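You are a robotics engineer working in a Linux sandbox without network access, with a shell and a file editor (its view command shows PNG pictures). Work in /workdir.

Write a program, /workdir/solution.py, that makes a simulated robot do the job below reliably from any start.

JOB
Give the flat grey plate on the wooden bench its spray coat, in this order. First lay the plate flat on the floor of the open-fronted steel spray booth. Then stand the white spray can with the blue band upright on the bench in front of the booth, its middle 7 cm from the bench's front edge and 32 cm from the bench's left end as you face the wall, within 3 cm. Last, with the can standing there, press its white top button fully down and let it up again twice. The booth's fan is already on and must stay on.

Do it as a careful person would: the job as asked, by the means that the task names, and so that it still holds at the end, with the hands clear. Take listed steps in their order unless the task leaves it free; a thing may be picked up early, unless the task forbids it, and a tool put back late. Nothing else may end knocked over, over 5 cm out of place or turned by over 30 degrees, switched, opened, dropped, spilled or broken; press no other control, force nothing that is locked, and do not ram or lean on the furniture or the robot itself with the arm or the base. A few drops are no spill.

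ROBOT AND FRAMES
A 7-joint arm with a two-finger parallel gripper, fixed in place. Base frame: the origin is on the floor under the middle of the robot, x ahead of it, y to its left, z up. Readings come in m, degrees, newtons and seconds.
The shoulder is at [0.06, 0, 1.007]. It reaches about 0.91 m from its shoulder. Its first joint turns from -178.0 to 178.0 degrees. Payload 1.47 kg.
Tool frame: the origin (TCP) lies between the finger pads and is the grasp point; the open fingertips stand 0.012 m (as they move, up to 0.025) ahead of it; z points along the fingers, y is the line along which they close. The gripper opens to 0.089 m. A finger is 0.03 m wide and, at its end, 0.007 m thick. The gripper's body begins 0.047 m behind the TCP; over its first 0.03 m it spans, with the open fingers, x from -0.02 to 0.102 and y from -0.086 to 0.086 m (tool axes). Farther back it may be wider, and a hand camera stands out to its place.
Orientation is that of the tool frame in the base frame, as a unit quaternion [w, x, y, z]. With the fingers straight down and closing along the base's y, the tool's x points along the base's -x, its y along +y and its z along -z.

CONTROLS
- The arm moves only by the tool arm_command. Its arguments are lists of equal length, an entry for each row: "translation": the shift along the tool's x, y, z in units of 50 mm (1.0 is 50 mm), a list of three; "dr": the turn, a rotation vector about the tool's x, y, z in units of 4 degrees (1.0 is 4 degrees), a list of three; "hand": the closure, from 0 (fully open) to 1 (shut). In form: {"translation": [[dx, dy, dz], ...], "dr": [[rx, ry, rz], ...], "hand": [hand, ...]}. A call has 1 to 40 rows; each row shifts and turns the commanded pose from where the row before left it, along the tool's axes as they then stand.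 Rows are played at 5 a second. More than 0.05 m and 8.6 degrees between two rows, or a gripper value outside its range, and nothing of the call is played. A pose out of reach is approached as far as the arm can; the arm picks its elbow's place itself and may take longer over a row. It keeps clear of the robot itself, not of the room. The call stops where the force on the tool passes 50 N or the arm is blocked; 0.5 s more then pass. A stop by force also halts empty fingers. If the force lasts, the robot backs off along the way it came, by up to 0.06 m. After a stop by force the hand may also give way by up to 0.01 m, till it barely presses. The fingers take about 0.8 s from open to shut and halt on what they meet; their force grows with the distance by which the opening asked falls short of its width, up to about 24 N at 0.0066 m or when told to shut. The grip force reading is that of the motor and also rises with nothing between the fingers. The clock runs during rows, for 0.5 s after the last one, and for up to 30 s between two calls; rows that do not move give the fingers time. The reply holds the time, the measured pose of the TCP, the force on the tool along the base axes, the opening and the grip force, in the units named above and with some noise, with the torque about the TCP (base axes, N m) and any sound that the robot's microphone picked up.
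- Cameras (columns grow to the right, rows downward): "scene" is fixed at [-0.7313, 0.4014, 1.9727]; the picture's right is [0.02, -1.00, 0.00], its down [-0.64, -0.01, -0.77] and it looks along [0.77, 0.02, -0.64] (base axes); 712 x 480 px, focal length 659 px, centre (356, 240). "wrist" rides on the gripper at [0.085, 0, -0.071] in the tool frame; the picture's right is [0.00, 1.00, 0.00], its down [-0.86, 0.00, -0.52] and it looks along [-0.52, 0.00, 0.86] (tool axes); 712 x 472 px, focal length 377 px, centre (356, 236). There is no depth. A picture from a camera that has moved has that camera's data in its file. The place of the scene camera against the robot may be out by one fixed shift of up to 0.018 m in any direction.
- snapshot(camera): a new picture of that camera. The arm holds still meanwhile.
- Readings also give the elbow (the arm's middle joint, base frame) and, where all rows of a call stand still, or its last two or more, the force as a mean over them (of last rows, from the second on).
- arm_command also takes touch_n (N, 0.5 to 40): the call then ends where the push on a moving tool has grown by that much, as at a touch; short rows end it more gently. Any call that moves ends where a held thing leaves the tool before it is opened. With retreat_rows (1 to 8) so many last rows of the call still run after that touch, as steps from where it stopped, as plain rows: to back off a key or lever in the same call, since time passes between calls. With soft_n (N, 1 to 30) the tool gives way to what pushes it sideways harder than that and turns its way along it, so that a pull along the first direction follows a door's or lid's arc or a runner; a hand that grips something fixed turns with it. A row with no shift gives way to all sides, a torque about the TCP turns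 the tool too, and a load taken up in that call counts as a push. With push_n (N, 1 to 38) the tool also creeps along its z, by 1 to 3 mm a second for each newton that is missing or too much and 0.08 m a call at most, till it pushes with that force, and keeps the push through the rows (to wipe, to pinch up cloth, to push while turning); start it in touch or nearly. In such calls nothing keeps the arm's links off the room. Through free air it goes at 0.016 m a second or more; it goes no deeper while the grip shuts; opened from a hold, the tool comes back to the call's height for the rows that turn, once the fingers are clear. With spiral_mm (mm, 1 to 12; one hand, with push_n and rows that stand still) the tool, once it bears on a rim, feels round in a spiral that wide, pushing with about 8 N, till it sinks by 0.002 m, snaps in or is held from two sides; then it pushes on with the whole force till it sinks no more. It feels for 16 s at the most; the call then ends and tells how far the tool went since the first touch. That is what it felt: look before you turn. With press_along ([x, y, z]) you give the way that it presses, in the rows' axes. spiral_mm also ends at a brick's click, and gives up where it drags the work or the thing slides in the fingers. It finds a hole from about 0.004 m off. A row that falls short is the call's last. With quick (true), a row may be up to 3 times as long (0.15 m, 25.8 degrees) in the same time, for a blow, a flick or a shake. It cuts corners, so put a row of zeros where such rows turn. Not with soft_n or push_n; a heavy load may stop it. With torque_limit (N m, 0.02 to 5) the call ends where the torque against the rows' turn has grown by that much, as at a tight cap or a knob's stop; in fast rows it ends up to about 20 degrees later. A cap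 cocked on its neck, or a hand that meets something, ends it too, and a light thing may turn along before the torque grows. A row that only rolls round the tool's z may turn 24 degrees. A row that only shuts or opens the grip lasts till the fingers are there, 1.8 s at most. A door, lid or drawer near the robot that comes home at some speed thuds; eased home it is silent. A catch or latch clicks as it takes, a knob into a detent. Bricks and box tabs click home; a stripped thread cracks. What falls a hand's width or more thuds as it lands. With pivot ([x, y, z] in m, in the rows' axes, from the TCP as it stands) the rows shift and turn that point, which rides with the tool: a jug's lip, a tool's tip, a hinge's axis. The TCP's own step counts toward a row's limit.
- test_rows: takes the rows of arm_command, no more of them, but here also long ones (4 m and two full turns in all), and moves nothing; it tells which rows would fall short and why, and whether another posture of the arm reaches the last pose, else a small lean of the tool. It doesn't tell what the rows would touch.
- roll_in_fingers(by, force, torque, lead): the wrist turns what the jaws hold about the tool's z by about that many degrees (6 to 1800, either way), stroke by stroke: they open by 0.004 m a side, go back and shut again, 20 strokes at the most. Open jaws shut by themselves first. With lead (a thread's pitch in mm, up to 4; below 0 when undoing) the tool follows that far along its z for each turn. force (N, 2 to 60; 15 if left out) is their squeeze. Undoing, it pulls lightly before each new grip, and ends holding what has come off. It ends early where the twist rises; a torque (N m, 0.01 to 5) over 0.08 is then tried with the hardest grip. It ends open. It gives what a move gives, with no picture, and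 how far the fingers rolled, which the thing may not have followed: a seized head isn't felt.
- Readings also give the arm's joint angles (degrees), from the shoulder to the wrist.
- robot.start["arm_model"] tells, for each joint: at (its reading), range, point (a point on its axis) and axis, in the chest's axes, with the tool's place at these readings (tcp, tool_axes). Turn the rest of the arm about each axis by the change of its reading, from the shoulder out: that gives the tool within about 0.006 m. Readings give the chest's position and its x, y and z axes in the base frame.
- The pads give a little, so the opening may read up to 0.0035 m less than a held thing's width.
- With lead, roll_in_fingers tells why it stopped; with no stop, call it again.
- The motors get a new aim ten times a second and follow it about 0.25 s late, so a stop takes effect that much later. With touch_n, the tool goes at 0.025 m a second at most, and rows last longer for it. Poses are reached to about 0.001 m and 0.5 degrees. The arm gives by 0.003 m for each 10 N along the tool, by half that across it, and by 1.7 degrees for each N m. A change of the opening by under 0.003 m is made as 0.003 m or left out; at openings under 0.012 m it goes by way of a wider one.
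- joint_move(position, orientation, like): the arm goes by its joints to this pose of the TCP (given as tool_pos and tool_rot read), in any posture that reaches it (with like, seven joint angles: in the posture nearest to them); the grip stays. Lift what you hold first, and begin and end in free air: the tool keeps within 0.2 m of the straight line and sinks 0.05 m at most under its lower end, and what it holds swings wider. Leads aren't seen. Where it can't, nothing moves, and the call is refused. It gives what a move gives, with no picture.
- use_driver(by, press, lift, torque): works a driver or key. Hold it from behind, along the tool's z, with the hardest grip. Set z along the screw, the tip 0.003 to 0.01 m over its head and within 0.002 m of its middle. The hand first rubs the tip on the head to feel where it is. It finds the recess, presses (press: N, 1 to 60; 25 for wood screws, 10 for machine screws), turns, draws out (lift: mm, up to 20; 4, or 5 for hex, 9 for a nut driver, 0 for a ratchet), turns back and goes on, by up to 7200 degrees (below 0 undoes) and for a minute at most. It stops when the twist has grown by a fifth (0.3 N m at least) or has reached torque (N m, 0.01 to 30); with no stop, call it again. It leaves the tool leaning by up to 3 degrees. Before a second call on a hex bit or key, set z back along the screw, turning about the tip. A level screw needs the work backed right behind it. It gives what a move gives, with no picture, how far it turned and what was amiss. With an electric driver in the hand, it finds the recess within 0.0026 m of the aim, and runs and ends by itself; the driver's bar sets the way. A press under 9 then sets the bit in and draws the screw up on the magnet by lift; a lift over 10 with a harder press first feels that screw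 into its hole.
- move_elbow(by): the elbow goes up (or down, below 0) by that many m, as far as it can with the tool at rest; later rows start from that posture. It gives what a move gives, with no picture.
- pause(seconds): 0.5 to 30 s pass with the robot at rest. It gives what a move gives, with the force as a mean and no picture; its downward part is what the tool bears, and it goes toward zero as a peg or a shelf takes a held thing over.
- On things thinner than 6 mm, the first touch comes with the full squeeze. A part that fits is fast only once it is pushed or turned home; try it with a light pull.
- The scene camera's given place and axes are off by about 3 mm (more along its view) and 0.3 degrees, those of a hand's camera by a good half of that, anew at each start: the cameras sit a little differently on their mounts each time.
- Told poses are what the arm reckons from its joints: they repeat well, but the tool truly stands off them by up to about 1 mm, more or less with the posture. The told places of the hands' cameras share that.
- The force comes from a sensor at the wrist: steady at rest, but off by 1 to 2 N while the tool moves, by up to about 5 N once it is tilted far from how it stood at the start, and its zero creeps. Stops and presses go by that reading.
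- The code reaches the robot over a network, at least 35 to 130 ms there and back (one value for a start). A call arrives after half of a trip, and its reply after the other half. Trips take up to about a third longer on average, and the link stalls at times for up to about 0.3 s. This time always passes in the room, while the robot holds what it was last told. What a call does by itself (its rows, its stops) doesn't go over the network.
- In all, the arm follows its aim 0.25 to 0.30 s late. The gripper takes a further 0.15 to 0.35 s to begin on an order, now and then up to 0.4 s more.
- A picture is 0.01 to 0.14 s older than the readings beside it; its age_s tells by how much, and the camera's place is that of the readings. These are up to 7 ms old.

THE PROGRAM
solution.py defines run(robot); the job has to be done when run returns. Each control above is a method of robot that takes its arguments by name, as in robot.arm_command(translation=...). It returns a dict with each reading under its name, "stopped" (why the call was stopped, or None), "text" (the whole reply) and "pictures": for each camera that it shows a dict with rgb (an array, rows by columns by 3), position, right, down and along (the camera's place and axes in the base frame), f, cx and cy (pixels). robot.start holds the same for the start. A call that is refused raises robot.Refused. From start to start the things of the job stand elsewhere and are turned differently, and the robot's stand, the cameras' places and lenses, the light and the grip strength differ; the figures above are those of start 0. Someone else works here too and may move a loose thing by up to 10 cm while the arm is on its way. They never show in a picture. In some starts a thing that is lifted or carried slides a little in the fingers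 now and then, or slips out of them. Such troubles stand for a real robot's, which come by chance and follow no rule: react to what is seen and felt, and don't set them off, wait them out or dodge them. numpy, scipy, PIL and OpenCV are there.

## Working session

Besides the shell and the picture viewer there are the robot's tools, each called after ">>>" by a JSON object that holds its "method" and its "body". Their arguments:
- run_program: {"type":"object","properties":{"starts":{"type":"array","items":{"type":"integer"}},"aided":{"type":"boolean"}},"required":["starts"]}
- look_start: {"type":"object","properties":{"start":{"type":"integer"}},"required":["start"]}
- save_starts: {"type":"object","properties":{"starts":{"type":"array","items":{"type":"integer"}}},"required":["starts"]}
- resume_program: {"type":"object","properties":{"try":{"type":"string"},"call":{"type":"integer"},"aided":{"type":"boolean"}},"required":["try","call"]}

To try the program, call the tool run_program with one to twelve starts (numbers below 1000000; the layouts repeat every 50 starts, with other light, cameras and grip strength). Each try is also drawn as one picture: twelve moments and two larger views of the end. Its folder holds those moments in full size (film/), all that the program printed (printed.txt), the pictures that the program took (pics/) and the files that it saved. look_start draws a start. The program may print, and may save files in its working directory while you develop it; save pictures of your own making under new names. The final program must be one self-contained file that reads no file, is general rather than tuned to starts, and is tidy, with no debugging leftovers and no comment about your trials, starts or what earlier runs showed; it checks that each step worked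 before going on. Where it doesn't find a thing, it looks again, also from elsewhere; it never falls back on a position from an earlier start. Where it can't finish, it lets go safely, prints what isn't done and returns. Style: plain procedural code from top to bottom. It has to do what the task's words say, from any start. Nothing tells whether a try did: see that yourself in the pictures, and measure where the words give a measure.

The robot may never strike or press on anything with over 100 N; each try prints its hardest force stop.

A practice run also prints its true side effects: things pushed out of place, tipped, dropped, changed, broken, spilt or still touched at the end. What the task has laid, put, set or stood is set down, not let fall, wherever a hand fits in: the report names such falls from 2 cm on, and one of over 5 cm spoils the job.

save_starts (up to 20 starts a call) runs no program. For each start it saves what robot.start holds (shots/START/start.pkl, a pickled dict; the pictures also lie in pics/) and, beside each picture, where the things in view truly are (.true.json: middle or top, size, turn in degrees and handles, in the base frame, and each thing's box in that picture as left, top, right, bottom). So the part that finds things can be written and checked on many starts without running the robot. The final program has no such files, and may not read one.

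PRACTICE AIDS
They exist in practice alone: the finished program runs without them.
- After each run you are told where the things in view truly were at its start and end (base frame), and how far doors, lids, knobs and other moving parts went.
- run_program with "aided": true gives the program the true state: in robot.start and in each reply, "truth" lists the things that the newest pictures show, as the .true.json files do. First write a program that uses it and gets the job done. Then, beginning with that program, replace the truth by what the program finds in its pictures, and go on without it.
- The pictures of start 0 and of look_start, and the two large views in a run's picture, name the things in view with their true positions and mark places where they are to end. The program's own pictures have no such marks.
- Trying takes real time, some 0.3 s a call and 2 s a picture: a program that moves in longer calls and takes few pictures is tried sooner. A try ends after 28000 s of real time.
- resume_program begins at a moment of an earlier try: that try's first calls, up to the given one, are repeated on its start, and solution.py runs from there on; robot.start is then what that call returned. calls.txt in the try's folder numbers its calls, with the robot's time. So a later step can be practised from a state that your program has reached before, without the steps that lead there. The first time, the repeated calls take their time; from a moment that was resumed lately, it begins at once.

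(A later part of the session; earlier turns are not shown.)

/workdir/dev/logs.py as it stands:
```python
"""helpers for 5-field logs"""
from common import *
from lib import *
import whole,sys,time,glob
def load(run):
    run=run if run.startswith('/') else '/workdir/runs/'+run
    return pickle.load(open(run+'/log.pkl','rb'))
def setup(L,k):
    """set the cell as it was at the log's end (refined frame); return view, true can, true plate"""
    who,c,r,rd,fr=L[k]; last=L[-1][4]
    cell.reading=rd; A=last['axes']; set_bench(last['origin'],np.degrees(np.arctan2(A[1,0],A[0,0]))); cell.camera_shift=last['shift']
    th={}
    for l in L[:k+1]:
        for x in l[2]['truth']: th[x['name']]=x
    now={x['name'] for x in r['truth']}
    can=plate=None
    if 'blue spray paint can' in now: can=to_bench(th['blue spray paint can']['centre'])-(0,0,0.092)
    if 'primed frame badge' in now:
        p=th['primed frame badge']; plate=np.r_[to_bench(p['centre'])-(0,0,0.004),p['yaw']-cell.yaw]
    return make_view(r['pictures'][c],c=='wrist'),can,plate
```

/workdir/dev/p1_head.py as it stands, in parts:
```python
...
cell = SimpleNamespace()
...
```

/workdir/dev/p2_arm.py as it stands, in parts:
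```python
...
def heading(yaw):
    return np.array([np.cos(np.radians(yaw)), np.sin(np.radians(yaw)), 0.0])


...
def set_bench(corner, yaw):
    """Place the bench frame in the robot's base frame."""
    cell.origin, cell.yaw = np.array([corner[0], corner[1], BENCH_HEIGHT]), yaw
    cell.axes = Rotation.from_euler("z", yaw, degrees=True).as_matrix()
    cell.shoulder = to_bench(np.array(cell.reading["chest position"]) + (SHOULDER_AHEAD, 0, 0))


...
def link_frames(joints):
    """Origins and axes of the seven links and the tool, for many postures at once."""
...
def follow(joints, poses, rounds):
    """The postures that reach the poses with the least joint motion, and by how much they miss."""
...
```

```bash
cd /workdir/dev; cat lib.py common.py; cat > x_feat.py <<'E'
from logs import *
import re
rows=[]
for d in sorted(glob.glob('/workdir/runs/00[789]_*')):
    try: L=load(d)
    except Exception as e: continue
    setup(L,0); prev=None
    for line in open(d+'/printed.txt'):
        m=re.match(r'#\d+ (\w+) (\S+) t([\d.]+) \[([^\]]*)\] J\[([^\]]*)\]',line)
        if m:
            pose=np.array(m[4].split(),float); J=np.array(m[5].split(),float); J+=0.5*np.sign(J)
            if m[1]=='joint' and prev is not None:
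                if J[5]<-20 and prev[5]>0:
                    Jt,_=follow(prev[None],pose[None],20); rows.append(('flip',d[-11:],Jt[0],cell.shoulder.copy(),cell.yaw,prev))
                elif J[5]>0: rows.append(('ok',d[-11:],J,cell.shoulder.copy(),cell.yaw,prev))
            prev=J
        m=re.match(r'REFUSED.*moved \[([^\]]*)\]',line)
        if m: rows.append(('ref',d[-11:],np.array(m[1].split(','),float),cell.shoulder.copy(),cell.yaw,prev))
set_bench((0,0),0)
for kind,d,J,sh,yaw,prev in rows:
    O,F=link_frames(J[None]); O=O[0]-cell.shoulder
    r=lambda p: p[:2]@heading(J[0])[:2]
    if kind!='ok' or np.hypot(*O[4,:2])<0.12 or J[1]<-58:
        print(kind.ljust(4),d,np.int32(J),'elbow r %.3f z %.3f | wrist r %.3f h %.3f z %.3f d %.3f| j7 h %.3f z %.3f | tcp h %.3f z %.3f'%(r(O[3]),O[3,2],r(O[4]),np.hypot(*O[4,:2]),O[4,2],np.linalg.norm(O[4]),np.hypot(*O[6,:2]),O[6,2],np.hypot(*O[7,:2]),O[7,2]),np.int32(prev))
E
python x_feat.py
```

```text
import os
_d=os.path.dirname(os.path.abspath(__file__))
_src=''.join(open(_d+'/'+f).read() for f in ('p1_head.py','p2_arm.py','p3_see.py','p4_job.py') if os.path.exists(_d+'/'+f))
open(_d+'/whole.py','w').write(_src)
from whole import *
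import whole
cell.camera_shift=np.zeros(3)
cell.refused=[]
import json,pickle,os
import numpy as np
np.set_printoptions(precision=4,suppress=True,linewidth=160)
def truth(i):
    th={}
    for c in ['scene','wrist']:
        for t in json.load(open(f'/workdir/shots/{i}/pics/000_{c}.true.json'))['things']:
            th.setdefault(t['name'],t)
    return th
def start(i): return pickle.load(open(f'/workdir/shots/{i}/start.pkl','rb'))
def frame(th):
    """origin (front-left corner), yaw of u axis"""
    if 'spray booth floor' in th:
        b=th['spray booth floor']; a=np.radians(b['yaw']); off=(0.32,0.36)
    else:
        b=th['paint bench top']; a=np.radians(b['yaw']-90); off=(0.65,0.305)
    u=np.array([np.cos(a),np.sin(a)]); v=np.array([-u[1],u[0]])
    o=np.array(b['top'][:2])-off[0]*u-off[1]*v
    return o,a,u,v
def ids(): return sorted(int(x) for x in os.listdir('/workdir/shots'))
def cam_bench(i,c):
    s=start(i); o,a,u,v=frame(truth(i)); p=dict(s['pictures'][c])
    R=np.array([[u[0],u[1],0],[v[0],v[1],0],[0,0,1]])
    p['position']=R@(p['position']-np.array([o[0],o[1],0.9]))
    for k in('right','down','along'): p[k]=R@p[k]
    return p
def proj(p,X):
    d=np.asarray(X,float)-p['position']; z=d@p['along']
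    return np.stack([p['cx']+p['f']*(d@p['right'])/z,p['cy']+p['f']*(d@p['down'])/z],-1)
def ray(p,x,y):
    d=p['along']+(x-p['cx'])/p['f']*p['right']+(y-p['cy'])/p['f']*p['down']; return d/np.linalg.norm(d)
def tri(obs):
    A=np.zeros((3,3));b=np.zeros(3)
    for i,c,x,y in obs:
        p=cam_bench(i,c); d=ray(p,x,y); M=np.eye(3)-np.outer(d,d); A+=M; b+=M@p['position']
    return np.linalg.solve(A,b)
def onz(i,c,x,y,z=0):
    p=cam_bench(i,c); d=ray(p,x,y); return p['position']+d*(z-p['position'][2])/d[2]
ok   /007_start0 [ 95 -59 -14 138 -13  57   1] elbow r -0.227 z 0.193 | wrist r 0.090 h 0.124 z 0.326 d 0.349| j7 h 0.235 z 0.306 | tcp h 0.333 z 0.195 [109 -50 -15 135 -22  53  15]
ok   /007_start0 [ 76 -63 -13 139  -3  61 -13] elbow r -0.239 z 0.176 | wrist r 0.071 h 0.105 z 0.328 d 0.344| j7 h 0.211 z 0.306 | tcp h 0.305 z 0.195 [ 95 -59 -14 138 -13  57   1]
ok   /007_start0 [ 58 -62 -14 138   6  66 -29] elbow r -0.236 z 0.180 | wrist r 0.073 h 0.112 z 0.330 d 0.349| j7 h 0.211 z 0.301 | tcp h 0.292 z 0.188 [ 76 -63 -13 139  -3  61 -13]
ok   /007_start0 [ 49 -62   2 141  10  61 -11] elbow r -0.236 z 0.182 | wrist r 0.086 h 0.087 z 0.323 d 0.334| j7 h 0.207 z 0.297 | tcp h 0.304 z 0.182 [ 54 -55   3 139  18  59 -24]
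ok   /007_start0 [ 43 -65   2 141   2  62   0] elbow r -0.245 z 0.169 | wrist r 0.069 h 0.070 z 0.327 d 0.334| j7 h 0.191 z 0.305 | tcp h 0.290 z 0.192 [ 49 -62   2 141  10  61 -11]
ok   /007_start0 [ 51 -62  -1 142   0  62  -1] elbow r -0.236 z 0.182 | wrist r 0.088 h 0.089 z 0.318 d 0.330| j7 h 0.208 z 0.287 | tcp h 0.299 z 0.168 [ 43 -65   2 141   2  62   0]
ok   /007_start0 [ 70 -61   0 140 -13  61  19] elbow r -0.232 z 0.186 | wrist r 0.089 h 0.089 z 0.327 d 0.339| j7 h 0.209 z 0.302 | tcp h 0.307 z 0.190 [ 87 -54  -2 137 -21  59  29]
ok   /007_start0 [ 55 -65  -2 141  -9  62  10] elbow r -0.245 z 0.169 | wrist r 0.069 h 0.070 z 0.327 d 0.334| j7 h 0.191 z 0.305 | tcp h 0.291 z 0.194 [ 70 -61   0 140 -13  61  19]
ok   /007_start0 [ 53 -66  -4 141  -8  63   6] elbow r -0.248 z 0.165 | wrist r 0.063 h 0.068 z 0.328 d 0.334| j7 h 0.187 z 0.305 | tcp h 0.286 z 0.193 [ 55 -65  -2 141  -9  62  10]
ok   /007_start0 [ 50 -67 -15 140 -11  64  -4] elbow r -0.251 z 0.159 | wrist r 0.050 h 0.101 z 0.324 d 0.339| j7 h 0.200 z 0.301 | tcp h 0.292 z 0.188 [ 53 -66  -4 141  -8  63   6]
ok   /007_start0 [ 49 -64 -27 134 -14  65 -16] elbow r -0.244 z 0.168 | wrist r 0.036 h 0.166 z 0.328 d 0.367| j7 h 0.246 z 0.304 | tcp h 0.323 z 0.191 [ 50 -67 -15 140 -11  64  -4]
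ok   /007_start0 [  2 -59   4 139  31  66 -42] elbow r -0.226 z 0.194 | wrist r 0.098 h 0.101 z 0.329 d 0.344| j7 h 0.220 z 0.296 | tcp h 0.315 z 0.186 [  0 -47  -3 133  29  66 -53]
ok   /007_start0 [ 10 -58   2 138  30  71 -46] elbow r -0.222 z 0.198 | wrist r 0.101 h 0.102 z 0.333 d 0.349| j7 h 0.218 z 0.292 | tcp h 0.303 z 0.177 [  2 -59   4 139  31  66 -42]
ok   /007_start0 [ 21 -57   1 136  30  74 -49] elbow r -0.219 z 0.202 | wrist r 0.102 h 0.103 z 0.343 d 0.358| j7 h 0.216 z 0.299 | tcp h 0.298 z 0.183 [ 10 -58   2 138  30  71 -46]
ok   /007_start0 [ 77 -59  -5 140  -1  57  -4] elbow r -0.226 z 0.194 | wrist r 0.100 h 0.104 z 0.323 d 0.339| j7 h 0.224 z 0.300 | tcp h 0.322 z 0.188 [ 96 -56 -13 137  -8  55  -3]
ok   /007_start0 [ 51 -64   3 141   8  61  -8] elbow r -0.242 z 0.173 | wrist r 0.074 h 0.077 z 0.326 d 0.334| j7 h 0.197 z 0.303 | tcp h 0.297 z 0.191 [ 77 -59  -5 140  -1  57  -4]
ok   /007_start0 [ 26 -67   9 141  17  64 -13] elbow r -0.251 z 0.160 | wrist r 0.056 h 0.077 z 0.325 d 0.334| j7 h 0.190 z 0.303 | tcp h 0.290 z 0.191 [ 51 -64   3 141   8  61  -8]
ok   /007_start0 [ 29 -66   4 141  13  63 -13] elbow r -0.248 z 0.165 | wrist r 0.063 h 0.068 z 0.328 d 0.334| j7 h 0.187 z 0.306 | tcp h 0.288 z 0.195 [ 26 -67   9 141  17  64 -13]
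ok   /007_start0 [ 41 -63 -12 140  -2  61 -13] elbow r -0.239 z 0.177 | wrist r 0.074 h 0.103 z 0.323 d 0.339| j7 h 0.211 z 0.300 | tcp h 0.303 z 0.188 [ 29 -66   4 141  13  63 -13]
ok   /007_start0 [ 53 -62 -28 134 -16  63 -13] elbow r -0.239 z 0.176 | wrist r 0.046 h 0.174 z 0.324 d 0.367| j7 h 0.259 z 0.299 | tcp h 0.337 z 0.185 [ 41 -63 -12 140  -2  61 -13]
ok   /007_start0 [ 25 -62  -2 140  12  62 -22] elbow r -0.236 z 0.182 | wrist r 0.083 h 0.084 z 0.329 d 0.339| j7 h 0.203 z 0.304 | tcp h 0.300 z 0.192 [ 30 -55 -16 135   5  61 -29]
ok   /007_start0 [ 22 -68  10 141  21  65 -16] elbow r -0.254 z 0.155 | wrist r 0.050 h 0.077 z 0.325 d 0.334| j7 h 0.188 z 0.303 | tcp h 0.289 z 0.192 [ 25 -62  -2 140  12  62 -22]
ok   /007_start2 [ 93 -61  -8 132   3  75 -18] elbow r -0.233 z 0.185 | wrist r 0.064 h 0.083 z 0.367 d 0.377| j7 h 0.189 z 0.329 | tcp h 0.267 z 0.206 [ 91 -51 -16 119   5  90 -42]
ok   /007_start2 [ 93 -67   3 142  -1  62   6] elbow r -0.251 z 0.161 | wrist r 0.060 h 0.063 z 0.324 d 0.330| j7 h 0.183 z 0.303 | tcp h 0.283 z 0.193 [ 93 -61  -8 132   3  75 -18]
ok   /007_start2 [ 91 -67   1 142   0  63   2] elbow r -0.251 z 0.161 | wrist r 0.060 h 0.061 z 0.324 d 0.330| j7 h 0.182 z 0.302 | tcp h 0.281 z 0.189 [ 93 -67   3 142  -1  62   6]
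ok   /007_start2 [ 82 -65  -6 141   0  62  -8] elbow r -0.245 z 0.169 | wrist r 0.068 h 0.077 z 0.325 d 0.334| j7 h 0.193 z 0.303 | tcp h 0.290 z 0.191 [ 91 -67   1 142   0  63   2]
ok   /007_start2 [ 76 -59 -14 138   0  60 -19] elbow r -0.227 z 0.193 | wrist r 0.090 h 0.124 z 0.326 d 0.349| j7 h 0.231 z 0.301 | tcp h 0.319 z 0.188 [ 82 -65  -6 141   0  62  -8]
ok   /007_start2 [ 97 -66   1 141  -5  63   9] elbow r -0.248 z 0.165 | wrist r 0.063 h 0.064 z 0.328 d 0.334| j7 h 0.184 z 0.306 | tcp h 0.284 z 0.195 [ 97 -52  -7 130   3  74 -19]
ok   /007_start5 [ 43 -56   3 139   2  55   0] elbow r -0.215 z 0.205 | wrist r 0.115 h 0.117 z 0.324 d 0.344| j7 h 0.237 z 0.301 | tcp h 0.336 z 0.189 [ 55 -52   7 135  -5  57  18]
ok   009_start11 [ 70 -65   5 141   6  61   0] elbow r -0.245 z 0.169 | wrist r 0.068 h 0.075 z 0.326 d 0.334| j7 h 0.193 z 0.305 | tcp h 0.294 z 0.195 [ 72 -46  -9 118  11  92 -49]
ok   009_start11 [ 47 -75  -1 142   8  71 -14] elbow r -0.271 z 0.124 | wrist r 0.014 h 0.017 z 0.329 d 0.330| j7 h 0.135 z 0.308 | tcp h 0.236 z 0.198 [ 70 -65   5 141   6  61   0]
ok   009_start11 [ 25 -70 -11 140   9  72 -30] elbow r -0.259 z 0.146 | wrist r 0.034 h 0.074 z 0.331 d 0.339| j7 h 0.164 z 0.303 | tcp h 0.248 z 0.192 [ 47 -75  -1 142   8  71 -14]
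ok   009_start11 [ 20 -66 -13 138  10  71 -34] elbow r -0.248 z 0.164 | wrist r 0.050 h 0.093 z 0.336 d 0.349| j7 h 0.184 z 0.306 | tcp h 0.263 z 0.196 [ 25 -70 -11 140   9  72 -30]
ok   009_start11 [ 89 -54 -10 129  -6  78  -5] elbow r -0.209 z 0.212 | wrist r 0.099 h 0.120 z 0.371 d 0.390| j7 h 0.224 z 0.317 | tcp h 0.287 z 0.183 [ 83 -26  -9 108  -2  95 -50]
flip 009_start11 [ 76 -71   4 142  -8  69  19] elbow r -0.262 z 0.140 | wrist r 0.034 h 0.043 z 0.328 d 0.331| j7 h 0.155 z 0.304 | tcp h 0.251 z 0.193 [ 89 -54 -10 129  -6  78  -5]
ok   009_start15 [ 70 -65   6 141   6  61   0] elbow r -0.245 z 0.169 | wrist r 0.068 h 0.077 z 0.325 d 0.334| j7 h 0.195 z 0.305 | tcp h 0.295 z 0.194 [102 -55 -28 123   4  82 -48]
ok   009_start15 [ 44 -72  -6 141  14  74 -30] elbow r -0.264 z 0.138 | wrist r 0.028 h 0.046 z 0.331 d 0.334| j7 h 0.148 z 0.303 | tcp h 0.237 z 0.191 [ 70 -65   6 141   6  61   0]
ok   009_start15 [ 27 -68 -12 139  11  74 -35] elbow r -0.254 z 0.155 | wrist r 0.042 h 0.084 z 0.334 d 0.344| j7 h 0.171 z 0.301 | tcp h 0.248 z 0.188 [ 44 -72  -6 141  14  74 -30]
ok   009_start15 [ 22 -66 -14 138   8  71 -32] elbow r -0.248 z 0.163 | wrist r 0.050 h 0.098 z 0.335 d 0.349| j7 h 0.187 z 0.304 | tcp h 0.264 z 0.192 [ 27 -68 -12 139  11  74 -35]
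ok   009_start15 [ 87 -58   0 137 -29  70  44] elbow r -0.222 z 0.198 | wrist r 0.099 h 0.099 z 0.339 d 0.353| j7 h 0.215 z 0.303 | tcp h 0.303 z 0.191 [ 87 -51 -13 140 -20  62  20]
ok   009_start15 [130 -62 -23 140 -40  69  33] elbow r -0.238 z 0.178 | wrist r 0.071 h 0.149 z 0.305 d 0.339| j7 h 0.252 z 0.262 | tcp h 0.339 z 0.140 [123 -53 -15 137 -37  69  47]
flip 009_start15 [103 -71  -2 140 -29  78  39] elbow r -0.261 z 0.143 | wrist r 0.032 h 0.036 z 0.337 d 0.339| j7 h 0.154 z 0.304 | tcp h 0.250 z 0.193 [ 88 -42   1 121 -21  92  67]
flip 009_start19 [ 85 -70  -7 140  -8  67   1] elbow r -0.260 z 0.145 | wrist r 0.034 h 0.056 z 0.334 d 0.338| j7 h 0.165 z 0.313 | tcp h 0.264 z 0.202 [ 92 -53  -2 137  -3  53   2]
ref  009_start19 [  6 -76   1 141  26  80 -33] elbow r -0.272 z 0.120 | wrist r 0.006 h 0.012 z 0.334 d 0.335| j7 h 0.129 z 0.305 | tcp h 0.227 z 0.193 [  -1  -45    4  119 -141  -81  124]
ok   009_start21 [ 69 -66   6 141   7  62  -2] elbow r -0.248 z 0.165 | wrist r 0.062 h 0.072 z 0.327 d 0.334| j7 h 0.189 z 0.306 | tcp h 0.289 z 0.195 [ 86 -53 -14 123   4  87 -37]
ok   009_start21 [ 21 -69  -2 139  30  83 -50] elbow r -0.256 z 0.152 | wrist r 0.039 h 0.042 z 0.341 d 0.344| j7 h 0.150 z 0.302 | tcp h 0.235 z 0.190 [ 69 -66   6 141   7  62  -2]
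ok   009_start21 [ 18 -66 -10 138  18  76 -42] elbow r -0.248 z 0.164 | wrist r 0.052 h 0.080 z 0.339 d 0.349| j7 h 0.172 z 0.304 | tcp h 0.249 z 0.192 [ 21 -69  -2 139  30  83 -50]
ok   009_start21 [ 20 -65 -14 138  10  71 -34] elbow r -0.246 z 0.168 | wrist r 0.056 h 0.101 z 0.334 d 0.349| j7 h 0.191 z 0.302 | tcp h 0.267 z 0.190 [ 18 -66 -10 138  18  76 -42]
ok   009_start25 [ 95 -56  -8 135  23  71 -48] elbow r -0.216 z 0.205 | wrist r 0.104 h 0.116 z 0.344 d 0.363| j7 h 0.221 z 0.305 | tcp h 0.298 z 0.194 [ 94 -49 -11 122  14  90 -54]
ok   009_start25 [ 98 -61 -16 139 -11  59  -4] elbow r -0.233 z 0.184 | wrist r 0.080 h 0.124 z 0.321 d 0.344| j7 h 0.230 z 0.298 | tcp h 0.323 z 0.185 [123 -56 -12 136 -29  60  28]
ok   009_start25 [ 77 -57  -3 134  25  77 -49] elbow r -0.219 z 0.202 | wrist r 0.097 h 0.099 z 0.354 d 0.367| j7 h 0.207 z 0.308 | tcp h 0.281 z 0.190 [131 -33 -25 110  -4  92 -51]
ok   009_start25 [ 71 -62  -1 137  30  76 -49] elbow r -0.236 z 0.182 | wrist r 0.075 h 0.076 z 0.345 d 0.353| j7 h 0.188 z 0.307 | tcp h 0.274 z 0.197 [ 77 -57  -3 134  25  77 -49]
ok   009_start25 [ 47 -54  -3 134  32  78 -59] elbow r -0.208 z 0.213 | wrist r 0.115 h 0.117 z 0.348 d 0.367| j7 h 0.222 z 0.300 | tcp h 0.294 z 0.187 [ 71 -62  -1 137  30  76 -49]
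ok   /009_start4 [ 74 -65  -2 133  -6  76   6] elbow r -0.245 z 0.169 | wrist r 0.044 h 0.046 z 0.369 d 0.372| j7 h 0.163 z 0.334 | tcp h 0.251 z 0.213 [ 69 -47 -15 111   5  98 -44]
ok   /009_start4 [ 74 -67   9 139 -15  73  36] elbow r -0.251 z 0.160 | wrist r 0.049 h 0.074 z 0.336 d 0.344| j7 h 0.172 z 0.304 | tcp h 0.254 z 0.192 [ 74 -65  -2 133  -6  76   6]
ok   /009_start4 [ 43 -76  -5 143  -2  71  -4] elbow r -0.273 z 0.119 | wrist r 0.012 h 0.033 z 0.323 d 0.325| j7 h 0.137 z 0.301 | tcp h 0.235 z 0.188 [ 74 -67   9 139 -15  73  36]
ok   /009_start4 [ 22 -61 -18 135   7  69 -37] elbow r -0.234 z 0.184 | wrist r 0.067 h 0.129 z 0.339 d 0.363| j7 h 0.217 z 0.308 | tcp h 0.289 z 0.196 [ 43 -76  -5 143  -2  71  -4]
ok   /009_start4 [ 19 -57  -1 136  31  83 -62] elbow r -0.219 z 0.202 | wrist r 0.102 h 0.103 z 0.343 d 0.358| j7 h 0.206 z 0.287 | tcp h 0.271 z 0.167 [ 39 -49   3 134  31  75 -58]
ok   /009_start4 [ 77 -55   0 129 -22  89  51] elbow r -0.212 z 0.209 | wrist r 0.096 h 0.096 z 0.378 d 0.390| j7 h 0.198 z 0.314 | tcp h 0.252 z 0.181 [ 63 -30  -5 111  -5  98  74]
ref  /009_start4 [ 85 -76  -1 141 -26  81  35] elbow r -0.272 z 0.120 | wrist r 0.005 h 0.008 z 0.335 d 0.335| j7 h 0.126 z 0.304 | tcp h 0.223 z 0.193 [ 77 -55   0 129 -22  89  51]
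ref  /009_start4 [109 -76  -3 139 -40  93  50] elbow r -0.274 z 0.117 | wrist r -0.007 h 0.024 z 0.345 d 0.345| j7 h 0.126 z 0.304 | tcp h 0.223 z 0.193 [ 77 -55   0 129 -22  89  51]
ref  /009_start4 [ 68 -76   1 142 -15  75  23] elbow r -0.273 z 0.118 | wrist r 0.007 h 0.012 z 0.330 d 0.330| j7 h 0.126 z 0.304 | tcp h 0.223 z 0.193 [ 77 -55   0 129 -22  89  51]
ok   /009_start4 [ 78 -67   7 138 -25  82  50] elbow r -0.251 z 0.160 | wrist r 0.047 h 0.064 z 0.343 d 0.349| j7 h 0.157 z 0.302 | tcp h 0.233 z 0.190 [ 77 -55   0 129 -22  89  51]
ok   /009_start4 [ 46 -72  -1 136 -10  75  11] elbow r -0.264 z 0.138 | wrist r 0.010 h 0.014 z 0.358 d 0.358| j7 h 0.132 z 0.334 | tcp h 0.231 z 0.222 [ 78 -67   7 138 -25  82  50]
ok   /009_start4 [ 31 -65 -18 135  -1  68 -23] elbow r -0.246 z 0.167 | wrist r 0.043 h 0.118 z 0.343 d 0.363| j7 h 0.204 z 0.319 | tcp h 0.284 z 0.208 [ 46 -72  -1 136 -10  75  11]
ok   /009_start7 [ 67 -63  -1 141  -2  60   1] elbow r -0.239 z 0.178 | wrist r 0.080 h 0.081 z 0.325 d 0.334| j7 h 0.202 z 0.302 | tcp h 0.301 z 0.190 [ 91 -49  -2 136 -14  53  19]
ok   /009_start7 [ 51 -68  -8 141  -4  64  -5] elbow r -0.254 z 0.156 | wrist r 0.050 h 0.070 z 0.327 d 0.334| j7 h 0.180 z 0.306 | tcp h 0.278 z 0.195 [ 67 -63  -1 141  -2  60   1]
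ok   /009_start7 [ 46 -67 -12 140  -7  64  -6] elbow r -0.251 z 0.159 | wrist r 0.051 h 0.088 z 0.328 d 0.339| j7 h 0.192 z 0.306 | tcp h 0.286 z 0.194 [ 51 -68  -8 141  -4  64  -5]
ok   /009_start7 [ 88 -57   0 138 -20  62  32] elbow r -0.219 z 0.202 | wrist r 0.107 h 0.107 z 0.332 d 0.349| j7 h 0.226 z 0.302 | tcp h 0.320 z 0.190 [ 93 -45 -10 127 -10  69   5]
ok   /009_start7 [ 64 -69  -4 142 -11  65  10] elbow r -0.256 z 0.152 | wrist r 0.048 h 0.055 z 0.325 d 0.330| j7 h 0.173 z 0.303 | tcp h 0.274 z 0.191 [ 88 -57   0 138 -20  62  32]
ok   /009_start7 [ 47 -67 -13 140  -8  64  -7] elbow r -0.251 z 0.159 | wrist r 0.051 h 0.092 z 0.326 d 0.339| j7 h 0.194 z 0.304 | tcp h 0.288 z 0.192 [ 64 -69  -4 142 -11  65  10]
ref  /009_start8 [  3 -70   4 142   0  66   7] elbow r -0.258 z 0.148 | wrist r 0.042 h 0.050 z 0.328 d 0.332| j7 h 0.166 z 0.305 | tcp h 0.263 z 0.193 [ 23 -54  16 134 -11  66  39]
ref  /009_start8 [ 22 -70  -1 141 -17  69  22] elbow r -0.258 z 0.149 | wrist r 0.043 h 0.044 z 0.330 d 0.333| j7 h 0.165 z 0.305 | tcp h 0.263 z 0.193 [ 23 -54  16 134 -11  66  39]
ok   /009_start8 [ 10 -53   4 127  -1  83  14] elbow r -0.204 z 0.216 | wrist r 0.103 h 0.107 z 0.384 d 0.399| j7 h 0.212 z 0.324 | tcp h 0.269 z 0.186 [ 23 -54  16 134 -11  66  39]
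flip /009_start8 [  8 -72  -6 142 -10  67   4] elbow r -0.263 z 0.140 | wrist r 0.033 h 0.050 z 0.326 d 0.330| j7 h 0.162 z 0.304 | tcp h 0.262 z 0.193 [ 10 -53   4 127  -1  83  14]
```

```bash
cd /workdir/dev; cat >> x_feat.py <<'E'
print()
out=[]
for kind,d,J,sh,yaw,prev in rows:
    O,F=link_frames(J[None]); O=O[0]-cell.shoulder
    e=Rotation.from_euler('z',-yaw,degrees=True).apply(O[3])
    out.append((e[1],kind,d,np.int32(J),e,e+sh,O[3]+(0.06,0,1.007),round(yaw)))
for o in sorted(out,key=lambda o:o[0])[:40]: print(*o[1:])
E
python x_feat.py | sed -n '/^$/,$p'
```

```text
ok /009_start4 [ 43 -76  -5 143  -2  71  -4] [-0.0021 -0.2727  0.1192] [ 0.3606 -0.5116  0.2262] [-0.1343 -0.1914  1.1262] -45
ok 009_start11 [ 47 -75  -1 142   8  71 -14] [ 0.0136 -0.2702  0.1242] [ 0.4785 -0.5071  0.2313] [-0.1218 -0.2004  1.1312] -45
ok 009_start15 [ 44 -72  -6 141  14  74 -30] [ 0.0035 -0.2638  0.1379] [ 0.466  -0.5016  0.2451] [-0.124  -0.1891  1.1449] -45
ok /009_start4 [ 46 -72  -1 136 -10  75  11] [ 0.0083 -0.2635  0.1382] [ 0.371  -0.5024  0.2452] [-0.1205 -0.1922  1.1452] -45
flip /009_start8 [  8 -72  -6 142 -10  67   4] [ 0.0472 -0.2585  0.1399] [ 0.6212 -0.5291  0.2468] [-0.1986 -0.0464  1.1469] -90
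ref /009_start8 [  3 -70   4 142   0  66   7] [ 0.0143 -0.2579  0.1479] [ 0.5883 -0.5285  0.2548] [-0.198  -0.0135  1.1549] -90
ok /009_start7 [ 51 -68  -8 141  -4  64  -5] [ 0.0361 -0.2511  0.1557] [ 0.5501 -0.5385  0.2627] [-0.0918 -0.2033  1.1627] -45
ok /009_start7 [ 46 -67 -12 140  -7  64  -6] [ 0.0176 -0.2507  0.1595] [ 0.5316 -0.5381  0.2665] [-0.1046 -0.19    1.1665] -45
ref /009_start4 [ 68 -76   1 142 -15  75  23] [ 0.109  -0.2506  0.118 ] [ 0.4717 -0.4894  0.225 ] [-0.0401 -0.2543  1.125 ] -45
ok /007_start2 [ 91 -67   1 142   0  63   2] [ 0.0055 -0.2506  0.1606] [ 0.2856 -0.5312  0.2677] [ 0.0652 -0.2506  1.1676] 0
ok /009_start7 [ 47 -67 -13 140  -8  64  -7] [ 0.0229 -0.2504  0.1593] [ 0.5369 -0.5378  0.2663] [-0.1006 -0.1935  1.1663] -45
ok /007_start2 [ 93 -67   3 142  -1  62   6] [ 0.0125 -0.2504  0.1605] [ 0.2925 -0.531   0.2676] [ 0.0721 -0.2504  1.1675] 0
ok /007_start0 [ 50 -67 -15 140 -11  64  -4] [ 0.0385 -0.2488  0.1589] [ 0.6536 -0.5375  0.2659] [-0.089  -0.2029  1.1659] -45
ok 009_start11 [ 25 -70 -11 140   9  72 -30] [-0.0762 -0.2478  0.1463] [ 0.3887 -0.4847  0.2534] [-0.1693 -0.121   1.1533] -45
ok /007_start2 [ 97 -66   1 141  -5  63   9] [ 0.0313 -0.2458  0.165 ] [ 0.3113 -0.5264  0.2721] [ 0.091  -0.2458  1.172 ] 0
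ok 009_start15 [ 27 -68 -12 139  11  74 -35] [-0.0656 -0.2455  0.1551] [ 0.3969 -0.4833  0.2623] [-0.1599 -0.1273  1.1621] -45
ok /007_start0 [ 43 -65   2 141   2  62   0] [-0.0082 -0.2447  0.1692] [ 0.6069 -0.5335  0.2762] [-0.1192 -0.1669  1.1762] -45
ok /007_start0 [ 53 -66  -4 141  -8  63   6] [ 0.0412 -0.2444  0.1648] [ 0.6563 -0.5331  0.2718] [-0.0841 -0.2017  1.1718] -45
ok /007_start2 [ 82 -65  -6 141   0  62  -8] [-0.0257 -0.2437  0.169 ] [ 0.2543 -0.5243  0.2761] [ 0.0339 -0.2437  1.176 ] 0
ok /009_start4 [ 31 -65 -18 135  -1  68 -23] [-0.0412 -0.2431  0.1668] [ 0.3215 -0.4819  0.2738] [-0.141  -0.1427  1.1738] -45
ok /007_start0 [ 49 -64 -27 134 -14  65 -16] [ 0.0438 -0.2417  0.1682] [ 0.6589 -0.5304  0.2752] [-0.0803 -0.2016  1.1752] -45
ok /007_start0 [ 51 -64   3 141   8  61  -8] [ 0.0246 -0.2407  0.1734] [ 0.6398 -0.5294  0.2804] [-0.0931 -0.1873  1.1804] -45
ok /007_start0 [ 55 -65  -2 141  -9  62  10] [ 0.0473 -0.2403  0.1692] [ 0.6624 -0.529   0.2762] [-0.0768 -0.2031  1.1762] -45
ok /009_start7 [ 64 -69  -4 142 -11  65  10] [ 0.0891 -0.2402  0.1516] [ 0.6031 -0.5276  0.2586] [-0.0465 -0.2329  1.1586] -45
ok /007_start0 [ 41 -63 -12 140  -2  61 -13] [-0.0028 -0.2396  0.1766] [ 0.6123 -0.5283  0.2836] [-0.1117 -0.1671  1.1836] -45
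ok /007_start0 [ 29 -66   4 141  13  63 -13] [-0.0698 -0.2378  0.1648] [ 0.5454 -0.5266  0.2718] [-0.1577 -0.1185  1.1718] -45
ref /009_start8 [ 22 -70  -1 141 -17  69  22] [ 0.1019 -0.2365  0.1492] [ 0.676  -0.5071  0.2561] [-0.1769 -0.1012  1.1562] -90
ok 009_start21 [ 21 -69  -2 139  30  83 -50] [-0.0995 -0.236   0.1517] [ 0.3639 -0.4743  0.2587] [-0.1774 -0.096   1.1587] -45
ok /007_start0 [ 26 -67   9 141  17  64 -13] [-0.0874 -0.2353  0.16  ] [ 0.5277 -0.5241  0.267 ] [-0.1684 -0.1042  1.167 ] -45
ok /007_start0 [ 49 -62   2 141  10  61 -11] [ 0.0166 -0.2351  0.1818] [ 0.6318 -0.5238  0.2888] [-0.0948 -0.1777  1.1888] -45
ok 009_start15 [ 22 -66 -14 138   8  71 -32] [-0.083  -0.2345  0.1634] [ 0.3795 -0.4723  0.2706] [-0.1645 -0.1072  1.1704] -45
ok /007_start0 [ 51 -62  -1 142   0  62  -1] [ 0.0285 -0.2339  0.1818] [ 0.6436 -0.5227  0.2888] [-0.0856 -0.1853  1.1888] -45
ok /007_start0 [ 53 -62 -28 134 -16  63 -13] [ 0.0605 -0.2322  0.1762] [ 0.6756 -0.5209  0.2832] [-0.0618 -0.2067  1.1832] -45
ok /007_start2 [ 93 -61  -8 132   3  75 -18] [ 0.0223 -0.2318  0.1854] [ 0.3023 -0.5124  0.2925] [ 0.082  -0.2318  1.1924] 0
ok 009_start11 [ 20 -66 -13 138  10  71 -34] [-0.0914 -0.2312  0.1636] [ 0.3734 -0.4681  0.2707] [-0.1683 -0.0985  1.1706] -45
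ok /007_start0 [ 22 -68  10 141  21  65 -16] [-0.1055 -0.2309  0.1554] [ 0.5096 -0.5196  0.2624] [-0.178  -0.0882  1.1624] -45
ok 009_start21 [ 20 -65 -14 138  10  71 -34] [-0.0893 -0.2291  0.1678] [ 0.374  -0.4674  0.2748] [-0.1654 -0.0983  1.1748] -45
ok 009_start25 [ 98 -61 -16 139 -11  59  -4] [ 0.0496 -0.2286  0.184 ] [ 0.432  -0.5088  0.291 ] [ 0.1093 -0.2287  1.191 ] 0
ok 009_start21 [ 69 -66   6 141   7  62  -2] [ 0.0979 -0.2278  0.1647] [ 0.5613 -0.4661  0.2717] [-0.0324 -0.2301  1.1717] -45
flip 009_start11 [ 76 -71   4 142  -8  69  19] [ 0.132  -0.2269  0.1403] [ 0.5968 -0.4639  0.2474] [-0.0076 -0.2537  1.1473] -45
```

View /workdir/shots/8/pics/000_scene.png

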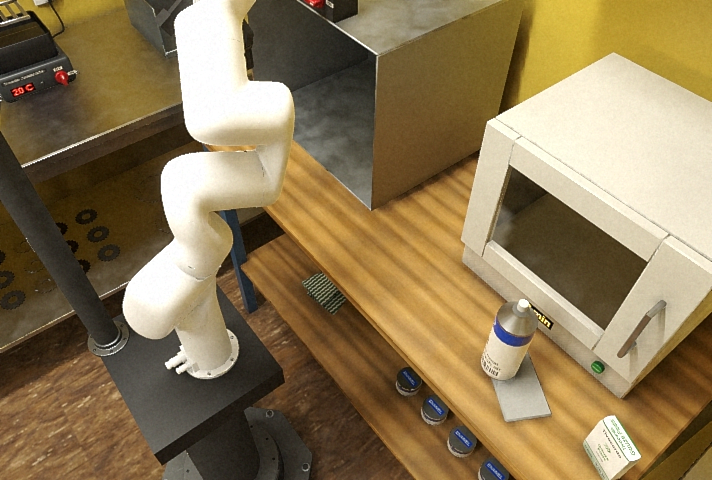

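```bash
ls /workdir/runs/009_start8 /workdir/runs/009_start8/film
```

```text
/workdir/runs/009_start8:
calls.txt
film
film.png
log.pkl
pics
printed.txt
solution.py

/workdir/runs/009_start8/film:
00_0s.png
01_0s.png
02_0s.png
03_0s.png
04_0s.png
05_6s.png
06_6s.png
07_12s.png
08_12s.png
09_12s.png
10_17s.png
11_17s.png
```

```bash
cd /workdir/runs; for d in 003_start15 004_start15 005_start0 005_start15 006_start15 008_start2; do echo == $d; head -c 3500 $d/printed.txt | cut -c1-220; done | grep -v "^#" | head -120
```

```text
== 003_start15
start 0.0 [0.2844, 0.2303, 1.2739] [45.2, -15.9, 0.4, 80.4, 0.1, 115.6, -134.3] F [0.0, 0.0, 0.0] M [0.0, 0.0, 0.0] gap 0.0888 0.1 None ['scene', 'wrist']
[{'name': 'primed frame badge', 'centre': [0.622, -0.072, 0.904], 'size': [0.13, 0.085, 0.008], 'yaw': 121.0, 'tilt': 0, 'foot_top_z': [0.9, 0.908]}, {'name': 'spray booth floor', 'top': [0.382, 0.523, 0.904], 'size': [0
[ 0.4621 -0.2375  0.107 ] [0.458  0.084  0.3739]
yaw -135.0
back 1.4 [0.2109, 0.1573, 1.2731] [45.3, -33.0, 0.4, 92.9, 0.2, 120.1, -134.2] F [0.8, 0.2, 0.1] M [0.0, 0.11, 0.0] gap 0.0888 0.0 None []
clock: 1.4
tool_pos: [0.2109, 0.1573, 1.2731]
tool_rot: [0.0, 0.0, 1.0, 0.0]
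wrist_force: [0.8, 0.2, 0.1]
moment: [0.0, 0.11, 0.0]
finger_gap: 0.0888
finger_force: 0.0
joint angles: [45.3, -33.0, 0.4, 92.9, 0.2, 120.1, -134.2]
elbow: [-0.021, -0.082, 1.2809]
joints allow a turn about the tool's z of: [180.0, -120.0]
chest position: [-0.0001, 0.0, 1.0072]
chest axes: [[1.0, 0.0, 0.0], [0.0, 1.0, 0.0], [0.0, 0.0, 1.0]]
roll 3.6 [0.2106, 0.1562, 1.2745] [31.4, -33.4, 6.5, 92.6, 4.1, 120.6, -96.1] F [0.1, 0.1, 0.1] M [-0.01, 0.01, 0.0] gap 0.0888 0.1 None []
roll 5.9 [0.2111, 0.1572, 1.2741] [17.2, -34.5, 12.5, 92.3, 8.3, 121.5, -57.8] F [0.0, -0.2, 0.3] M [0.02, 0.01, 0.0] gap 0.0888 0.0 None []
roll 8.1 [0.2103, 0.1566, 1.2738] [1.0, -37.3, 18.4, 92.0, 13.2, 123.2, -22.2] F [0.3, 0.2, 0.0] M [-0.03, 0.04, 0.0] gap 0.0888 0.0 None []
a 9.8 [0.2978, 0.1831, 1.1995] [-0.2, -31.7, 22.4, 103.9, 12.2, 105.4, -22.5] F [0.5, 0.2, 0.2] M [-0.03, 0.08, 0.01] gap 0.0888 0.2 None []
b 11.7 [0.1764, 0.3039, 1.1491] [3.8, -41.2, 38.8, 110.8, 24.7, 102.1, -4.4] F [0.4, 0.5, 0.2] M [-0.06, 0.06, 0.01] gap 0.0888 0.1 None []
c 13.8 [0.1767, 0.3032, 0.9398] [14.1, -41.6, 48.1, 145.3, 31.7, 68.7, -3.8] F [0.3, -0.1, 0.3] M [0.01, 0.04, 0.0] gap 0.0888 0.1 None []
d 15.5 [0.2417, 0.3682, 0.9407] [7.3, -27.6, 54.0, 139.5, 26.2, 50.5, -0.7] F [0.3, -0.1, 0.3] M [0.02, 0.03, 0.01] gap 0.0888 0.1 None []
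e 17.5 [0.3106, 0.4382, 0.9401] [-13.6, 7.6, 76.7, 121.9, -14.3, 47.6, 26.2] F [0.3, 0.2, 0.4] M [-0.03, 0.05, 0.01] gap 0.0888 0.2 None []
f 19.0 [0.3818, 0.5086, 0.9398] [12.5, 31.2, 56.6, 97.2, -34.2, 58.8, 34.2] F [0.0, 0.1, 0.3] M [-0.01, 0.01, 0.0] gap 0.0888 0.1 None []
touch 21.1 [0.3815, 0.5093, 0.9186] [13.1, 32.2, 55.1, 99.2, -35.7, 55.6, 35.6] F [0.4, -0.2, 0.9] M [0.04, 0.08, 0.01] gap 0.0888 0.5 stopped in row 2: the force on the tool changed by as much as was asked; the commande
clock: 21.1
tool_pos: [0.3815, 0.5093, 0.9186]
tool_rot: [-0.034, 0.92, 0.381, 0.083]
wrist_force: [0.4, -0.2, 0.9]
moment: [0.04, 0.08, 0.01]
finger_gap: 0.0888
finger_force: 0.5
joint angles: [13.1, 32.2, 55.1, 99.2, -35.7, 55.6, 35.6]
elbow: [0.227, 0.0831, 1.2391]
joints allow a tur
== 004_start15
start 0.0 [  0.458    0.084    0.3739 225.       0.    ] [45.2, -15.9, 0.4, 80.4, 0.1, 115.6, -134.3] F [0.0, 0.0, 0.0] M [0.0, 0.0, 0.0] gap 0.0888 0.1 None
survey 5.8 [ 0.2496  0.02    0.3296 99.7591 24.852 ] [30.5, -50.7, 29.2, 113.0, 22.1, 87.3, 4.3] F [0.3, 0.0, 0.5] M [-0.02, 0.04, 0.01] gap 0.0888 0.1 None
elbow 7.3 [ 0.2496  0.0202  0.3299 99.8698 24.7413] [67.0, -40.0, 15.1, 114.0, -0.9, 82.4, 25.6] F [0.6, 0.4, 0.0] M [-0.04, 0.07, 0.02] gap 0.0888 0.1 None
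clock: 7.3
tool_pos: [0.0919, 0.3325, 1.2299]
tool_rot: [-0.099, 0.867, 0.45, 0.19]
wrist_force: [0.6, 0.4, 0.0]
moment: [-0.04, 0.07, 0.02]
finger_gap: 0.0888
finger_force: 0.1
joint angles: [67.0, -40.0, 15.1, 114.0, -0.9, 82.4, 25.6]
elbow: [-0.0109, -0.132, 1.264]
out of reach, approached as far as the arm can: row 1
chest position: [-0.0001, 0.0, 1.0072]
chest axes: [[1.0, 0.0, 0.0], [0.0, 1.0, 0.0], [0.0, 0.0, 1.0]]
[-1.     -0.0307 -0.0196 -0.0022  0.0265  0.0334  0.0193  0.0136  0.0193  0.0334  0.04    0.04    0.04    0.04   -1.    ]
pre 12.9 [ 0.8597  0.0238  0.2455 84.7262 35.2504] [70.7, -58.0, -58.9, 112.0, -33.9, 69.5, -24.4] F [0.6, 0.0, 0.1] M [0.0, 0.07, 0.03] gap 0.0888 0.1 None
near 14.7 [ 0.8632  0.0682  0.1797 84.5025 35.0402] [75.5, -57.0, -67.4, 118.2, -38.3, 58.5, -21.7] F [0.2, -0.1, 0.1] M [0.01, 0.02, 0.02] gap 0.0888 0.1 None
at 17.2 [ 0.8665  0.0911  0.1477 84.4701 35.0033] [79.1, -55.7, -72.8, 119.8, -40.3, 52.8, -20.8] F [0.3, -0.2, 0.0] M [0.04, 0.02, 0.03] gap 0.0888 0.0 None
shut 20.7 [ 0.8665  0.0911  0.148  84.5025 35.0402] [79.1, -55.7, -72.8, 119.8, -40.3, 52.8, -20.8] F [0.4, -0.1, 0.3] M [0.0, 0.03, 0.02] gap 0.0652 27.7 None
weight -3.7
lift 23.2 [ 0.8661  0.0914  0.1549 84.5025 35.0402] [79.2, -55.3, -72.0, 119.0, -39.7, 53.7, -20.9] F [0.5, 0.3, -3.7] M [-0.05, 0.07, 0.0] gap 0.0652 27.6 None
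[[  0.8499   0.0914   0.1549 104.9366  35.0301]
 [  0.4956   0.06     0.1551 166.2389  35.    ]
 [  0.125    0.0888   0.1554 166.2389  35.    ]]
None
carried 36.2 [  0.1253   0.088    0.1529 166.3385  34.7364] [133.6, -31.0, -44.0, 136.6, -4.6, 36.4, -30.1] F [0.5, 0.4, -3.3] M [-0.09, 0.02, 0.06] gap 0.0652 27.7 None
[0.1199 0.0892 0.013 ] {'name': 'blue spray paint can', 'centre': [0.049, 0.473, 1.005], 'size': [0.066, 0.066, 0.184], 'yaw': -68.0, 'tilt': 0, 'foot_top_z': [0.913, 1.097]}
stopped in row 7: the force on the tool changed by as much as was asked; the commanded pose now lies on the row's line, as far along as the tool got
down 38.3 [  0.1254   0.0889   0.1399 166.3385  34.7364] [133.9, -30.2, -45.0, 138.1, -3.9, 34.3, -31.2] F [0.8, -0.3, -1.6] M [-0.06, 0.01, 0.05] gap 0.0652 28.0 stopped in row 7: the force on the tool changed by as muc
-2.9
back 44.2 [  0.1922   0.0723   0.2379 166.2721  34.9151] [124.6, -43.3, -35.4, 131.0, -7.7, 55.2, -27.9] F [0.2, 0.2, 0.1] M [-0.02, 0.01, 0.03] gap 0.0888 0.1 None
[ 0.1199  0.0906 -0.    ]
[[  0.9104   0.109    0.0144 166.      10.    ]
 [  0.9104   0.109    0.0144 166.     -10.    ]
 [  0.9104   0.109    0.0144 -14.      10.    ]
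 [  0.9104   0.109    0.0144 -14.     -10.    ]] [0.0212 0.0166 0.0166 0.0212]
hover 50.8 [  0.9099   0.1079   0.1129 165.9066  10.2245] [123.8, -66.5, -78.9, 72.4, -59.4, 108.3, -96.2] F [0.3, 0.0, 0.3] M [0.0, 0.04, 0.01] gap 0.0888 0.1 None
low 53.0 [  0.9103   0.1095   0.0324 165.9304  10.0303] [119.3, -73.6, -81.6, 83.4, -64.4, 100.4, -94.0] F [0.4, -0.2, 0.3] M [0.03,
== 005_start0
Traceback (most recent call last):
  File "solution.py", line 1032, in run
    job(p)
    ~~~^^^
  File "solution.py", line 966, in run
    get_bearings()
    ~~~~~~~~~~~~^^
  File "solution.py", line 700, in get_bearings
    calibrate_camera(views)
    ~~~~~~~~~~~~~~~~^^^^^^^
  File "solution.py", line 1022, in wrapped
    t = time.process_time(); r = f(*a, **k)
                                 ~^^^^^^^^^
  File "solution.py", line 535, in calibrate_camera
    shift, share, _ = fit_outline(outline, (0, 0, 0), views, (18, 8, 4), np.full(3, 0.003))
                      ~~~~~~~~~~~^^^^^^^^^^^^^^^^^^^^^^^^^^^^^^^^^^^^^^^^^^^^^^^^^^^^^^^^^^
  File "solution.py", line 424, in fit_outline
    points, tangents, shown = outline(values, view)
                              ~~~~~~~^^^^^^^^^^^^^^
  File "solution.py", line 531, in outline
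    to_room = view.axes @ cell.axes
                          ^^^^^^^^^
AttributeError: 'types.SimpleNamespace' object has no attribute 'axes'
== 005_start15
Traceback (most recent call last):
  File "solution.py", line 1032, in run
    job(p)
    ~~~^^^
  File "solution.py", line 966, in run
    get_bearings()
    ~~~~~~~~~~~~^^
  File "solution.py", line 700, in get_bearings
    calibrate_camera(views)
```

```bash
cd /workdir/runs; cut -c1-200 008_start2/printed.txt | head -70; echo; head -8 006_start15/printed.txt | cut -c1-200
```

```text
[  0.274   0.023   0.29  107.561  28.346] [75.9, -51.2, 3.1, 129.6, 16.3, 76.8, -29.5]
[0.052] it found no way there; nothing moved [75.9, -51.2, 3.1, 129.6, 16.3, 76.8, -29.5]
[0.054] None [78.2, -64.5, 6.5, 139.2, 14.2, 67.3, -12.3]
[0.053] None [78.8, -59.9, 4.4, 136.1, 14.2, 70.1, -17.3]
[0.053] None [76.2, -55.7, 4.0, 132.9, 16.2, 73.7, -24.6]

survey dt 2.4 [ 0.6002 -0.0001  0.2998 90.0182 35.2527] 
   want [ -8.7 -56.3   0.  131.6  27.8  83.1 -51.8] miss 0.0000 clear 0.058 
   got  [ -8.7 -56.4  -0.1 131.8  27.9  82.9 -51.9] [0.3, 0.1, 0.1] None []
clock: 2.4
tool_pos: [0.3255, 0.0703, 1.1998]
tool_rot: [-0.115, 0.88, 0.365, 0.28]
wrist_force: [0.3, 0.1, 0.1]
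moment: [-0.01, 0.02, 0.01]
```

```bash
cd /workdir/runs; cut -c1-220 006_start15/printed.txt | sed -n '14,80p'; cat /workdir/dev/x_ref.py
```

```text
chest axes: [[1.0, 0.0, 0.0], [0.0, 1.0, 0.0], [0.0, 0.0, 1.0]]
swivel dt 1.4 [ 0.5999 -0.0006  0.3    89.7275 34.9717] 
   want [ 17.  -58.5 -10.  133.   11.3  76.2 -35.3] miss 0.0000 clear 0.130 
   got  [ 16.9 -58.6  -9.8 133.   11.1  76.2 -35. ] [0.3, 0.1, 0.1] None []
swivel dt 0.9 [ 0.5999 -0.0006  0.3001 89.9712 34.9771] 
   want [ 25.  -60.  -13.  133.2   5.5  75.2 -29.7] miss 0.0000 clear 0.130 
   got  [ 24.  -59.8 -12.6 133.1   6.2  75.4 -30.4] [0.2, 0.0, 0.1] None []
gap dt 2.1 [ 0.6845  0.3005  0.1195 90.0608 29.8035] 
   want [ 19.4   2.4   0.  115.7  21.4  36.3 -40. ] miss 0.0000 clear -0.010 
   got  [ 21.    2.6  -1.6 115.4  21.5  36.8 -40.1] [0.3, 0.1, -0.1] None []
booth through wall dt 1.1 [ 0.6558  0.3082  0.1163 90.0784 29.076 ] 
   want [ 51.9  -1.6   0.  125.1  -7.7  26.8  12.9] miss 0.0000 clear 0.024 
   got  [ 22.8   2.1   0.  116.4  19.1  35.9 -35.1] [0.8, -1.9, 0.4] the force on the tool passed its limit at 50 N (the readings are from after the stop); the commanded pose is now the measured one []
front dt 1.3 [ 0.654   0.2706  0.1326 87.3777 26.9677] 
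   want [ 35.6 -51.9   0.  154.5   1.8  67.5  -9.9] miss 0.0000 clear 0.075 
   got  [ 21.9  -4.1  -1.2 119.7  18.8  41.7 -32.4] [6.8, -2.9, -1.6] the force on the tool passed its limit at 66 N (the readings are from after the stop); the commanded pose is now the measured one []
low dt 1.1 [ 0.6487  0.2414  0.1324 83.8485 23.079 ] 
   want [ 37.5 -34.4   0.  153.9   0.   60.4  -7.5] miss 0.0000 clear 0.052 
   got  [ 21.   -7.3  -1.9 121.2  18.2  47.5 -28.5] [7.6, -2.7, -1.0] the force on the tool passed its limit at 78 N (the readings are from after the stop); the commanded pose is now the measured one []
low hop dt 1.0 [ 0.6446  0.2339  0.1368 82.1677 21.9996] 
   want [ 47.4 -34.9   0.  154.3   0.   60.6   2.4] miss 0.0000 clear 0.063 
   got  [ 20.7  -8.5  -1.8 121.3  18.1  49.7 -26.4] [3.3, -1.1, 1.2] the force on the tool passed its limit at 53 N (the readings are from after the stop); the commanded pose is now the measured one []
low hop dt 1.1 [ 0.6429  0.2259  0.1387 79.1909 20.1773] 
   want [ 53.3 -34.2   0.  153.9   0.   60.4   8.3] miss 0.0000 clear 0.063 
   got  [ 21.1  -9.1  -2.6 121.1  17.8  52.1 -23.1] [5.4, -2.4, 0.7] the force on the tool passed its limit at 67 N (the readings are from after the stop); the commanded pose is now the measured one []
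low hop dt 1.1 [ 0.6379  0.2223  0.1385 77.3671 18.554 ] 
   want [ 69.1 -21.3   0.  144.4   0.   56.9  24.1] miss 0.0000 clear 0.063 
   got  [ 21.9  -9.   -4.  120.5  19.6  54.7 -21.9] [5.5, -3.7, -1.0] the force on the tool passed its limit at 67 N (the readings are from after the stop); the commanded pose is now the measured one []
low hop dt 1.1 [ 0.6347  0.2221  0.1399 77.262  18.4303] 
   want [ 63.    0.5   0.  122.7   0.   56.8  18. ] miss 0.0000 clear 0.058 
   got  [ 21.8  -8.8  -4.3 120.1  21.6  55.8 -22.6] [3.0, -3.6, 0.1] the force on the tool passed its limit at 65 N (the readings are from after the stop); the commanded pose is now the measured one []
low hop dt 1.0 [ 0.6334  0.2305  0.1408 77.528  17.6828] 
   want [58.6 27.9  0.  85.5  0.  66.6 13.6] miss 0.0000 clear 0.007 
   got  [ 21.8  -7.1  -4.  117.9  21.7  56.9 -22.3] [1.3, -0.9, 1.0] the force on the tool passed its limit at 50 N (the readings are from after the stop); the commanded pose is now the measured one []
out dt 1.1 [ 0.629   0.2258  0.1416 73.1545 14.2389] 
   want [ 67.8 -19.5   0.  137.7   0.   61.7  22.8] miss 0.0000 clear 0.055 
   got  [ 27.9  -6.5 -10.5 116.5  22.2  60.5 -18. ] [6.4, -1.8, 0.6] the force on the tool passed its limit at 80 N (the readings are from after the stop); the commanded pose is now the measured one []
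far right dt 1.5 [ 0.7621  0.1771  0.1853 82.2275 21.013 ] 
   want [-30.1  -2.9   0.   92.8  29.8  70.9 -60.2] miss 0.0000 clear 0.167 
   got  [ -5.5  -4.9   7.1 108.1  20.6  64.8 -41.2] [0.9, 2.1, -2.3] the force on the tool passed its limit at 60 N (the readings are from after the stop); the commanded pose is now the measured one []
near can dt 1.4 [ 0.75    0.0795  0.1201 90.1347  0.3434] 
   want [  2.8  -9.5   0.  118.4   0.   71.1 -42.2] miss 0.0000 clear 0.043 
   got  [  2.4  -9.6   0.3 118.6   0.4  71.  -42.6] [0.5, 0.1, 0.4] None []
past can dt 2.5 [ 0.9996  0.0509  0.1199 90.1341 -0.0439] 
   want [-16.9  28.    0.   70.6  -0.   81.4 -61.9] miss 0.0000 clear 0.055 
   got  [-16.6  27.9  -0.3  70.8   0.1  81.2 -61.9] [0.5, -0.1, -0.1] None []

def run(robot):
    np.set_printoptions(precision=3,suppress=True,linewidth=200)
    cell.robot, cell.reading, cell.hand = robot, robot.start, OPEN
    set_bench((-0.22+0.0004, 0.28+0.0008), 0)
    print(tool_pose(), cell.reading['joint angles'])
    for st in ([0.25,0,0.3,90,42,80.1331,-68.3536,8.125,141.7867,11.2479,64.3517,-4.8595],
               [0.2559,0.0057,0.2975,94.4106,38.5865,79.3841,-64.3173,6.1178,139.1481,13.002,67.05,-11.345],
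               [0.2619,0.0115,0.295,98.8212,35.173,78.3874,-60.0659,4.5979,136.1958,14.4663,70.0939,-17.6603],
               [0.2678,0.0172,0.2925,103.2318,31.7595,77.1873,-55.6743,3.5785,132.9941,15.5682,73.3699,-23.7383]):
        st=np.array(st)
        print(clearance(st[None,5:],[]), hop(st), cell.reading['joint angles'])
```

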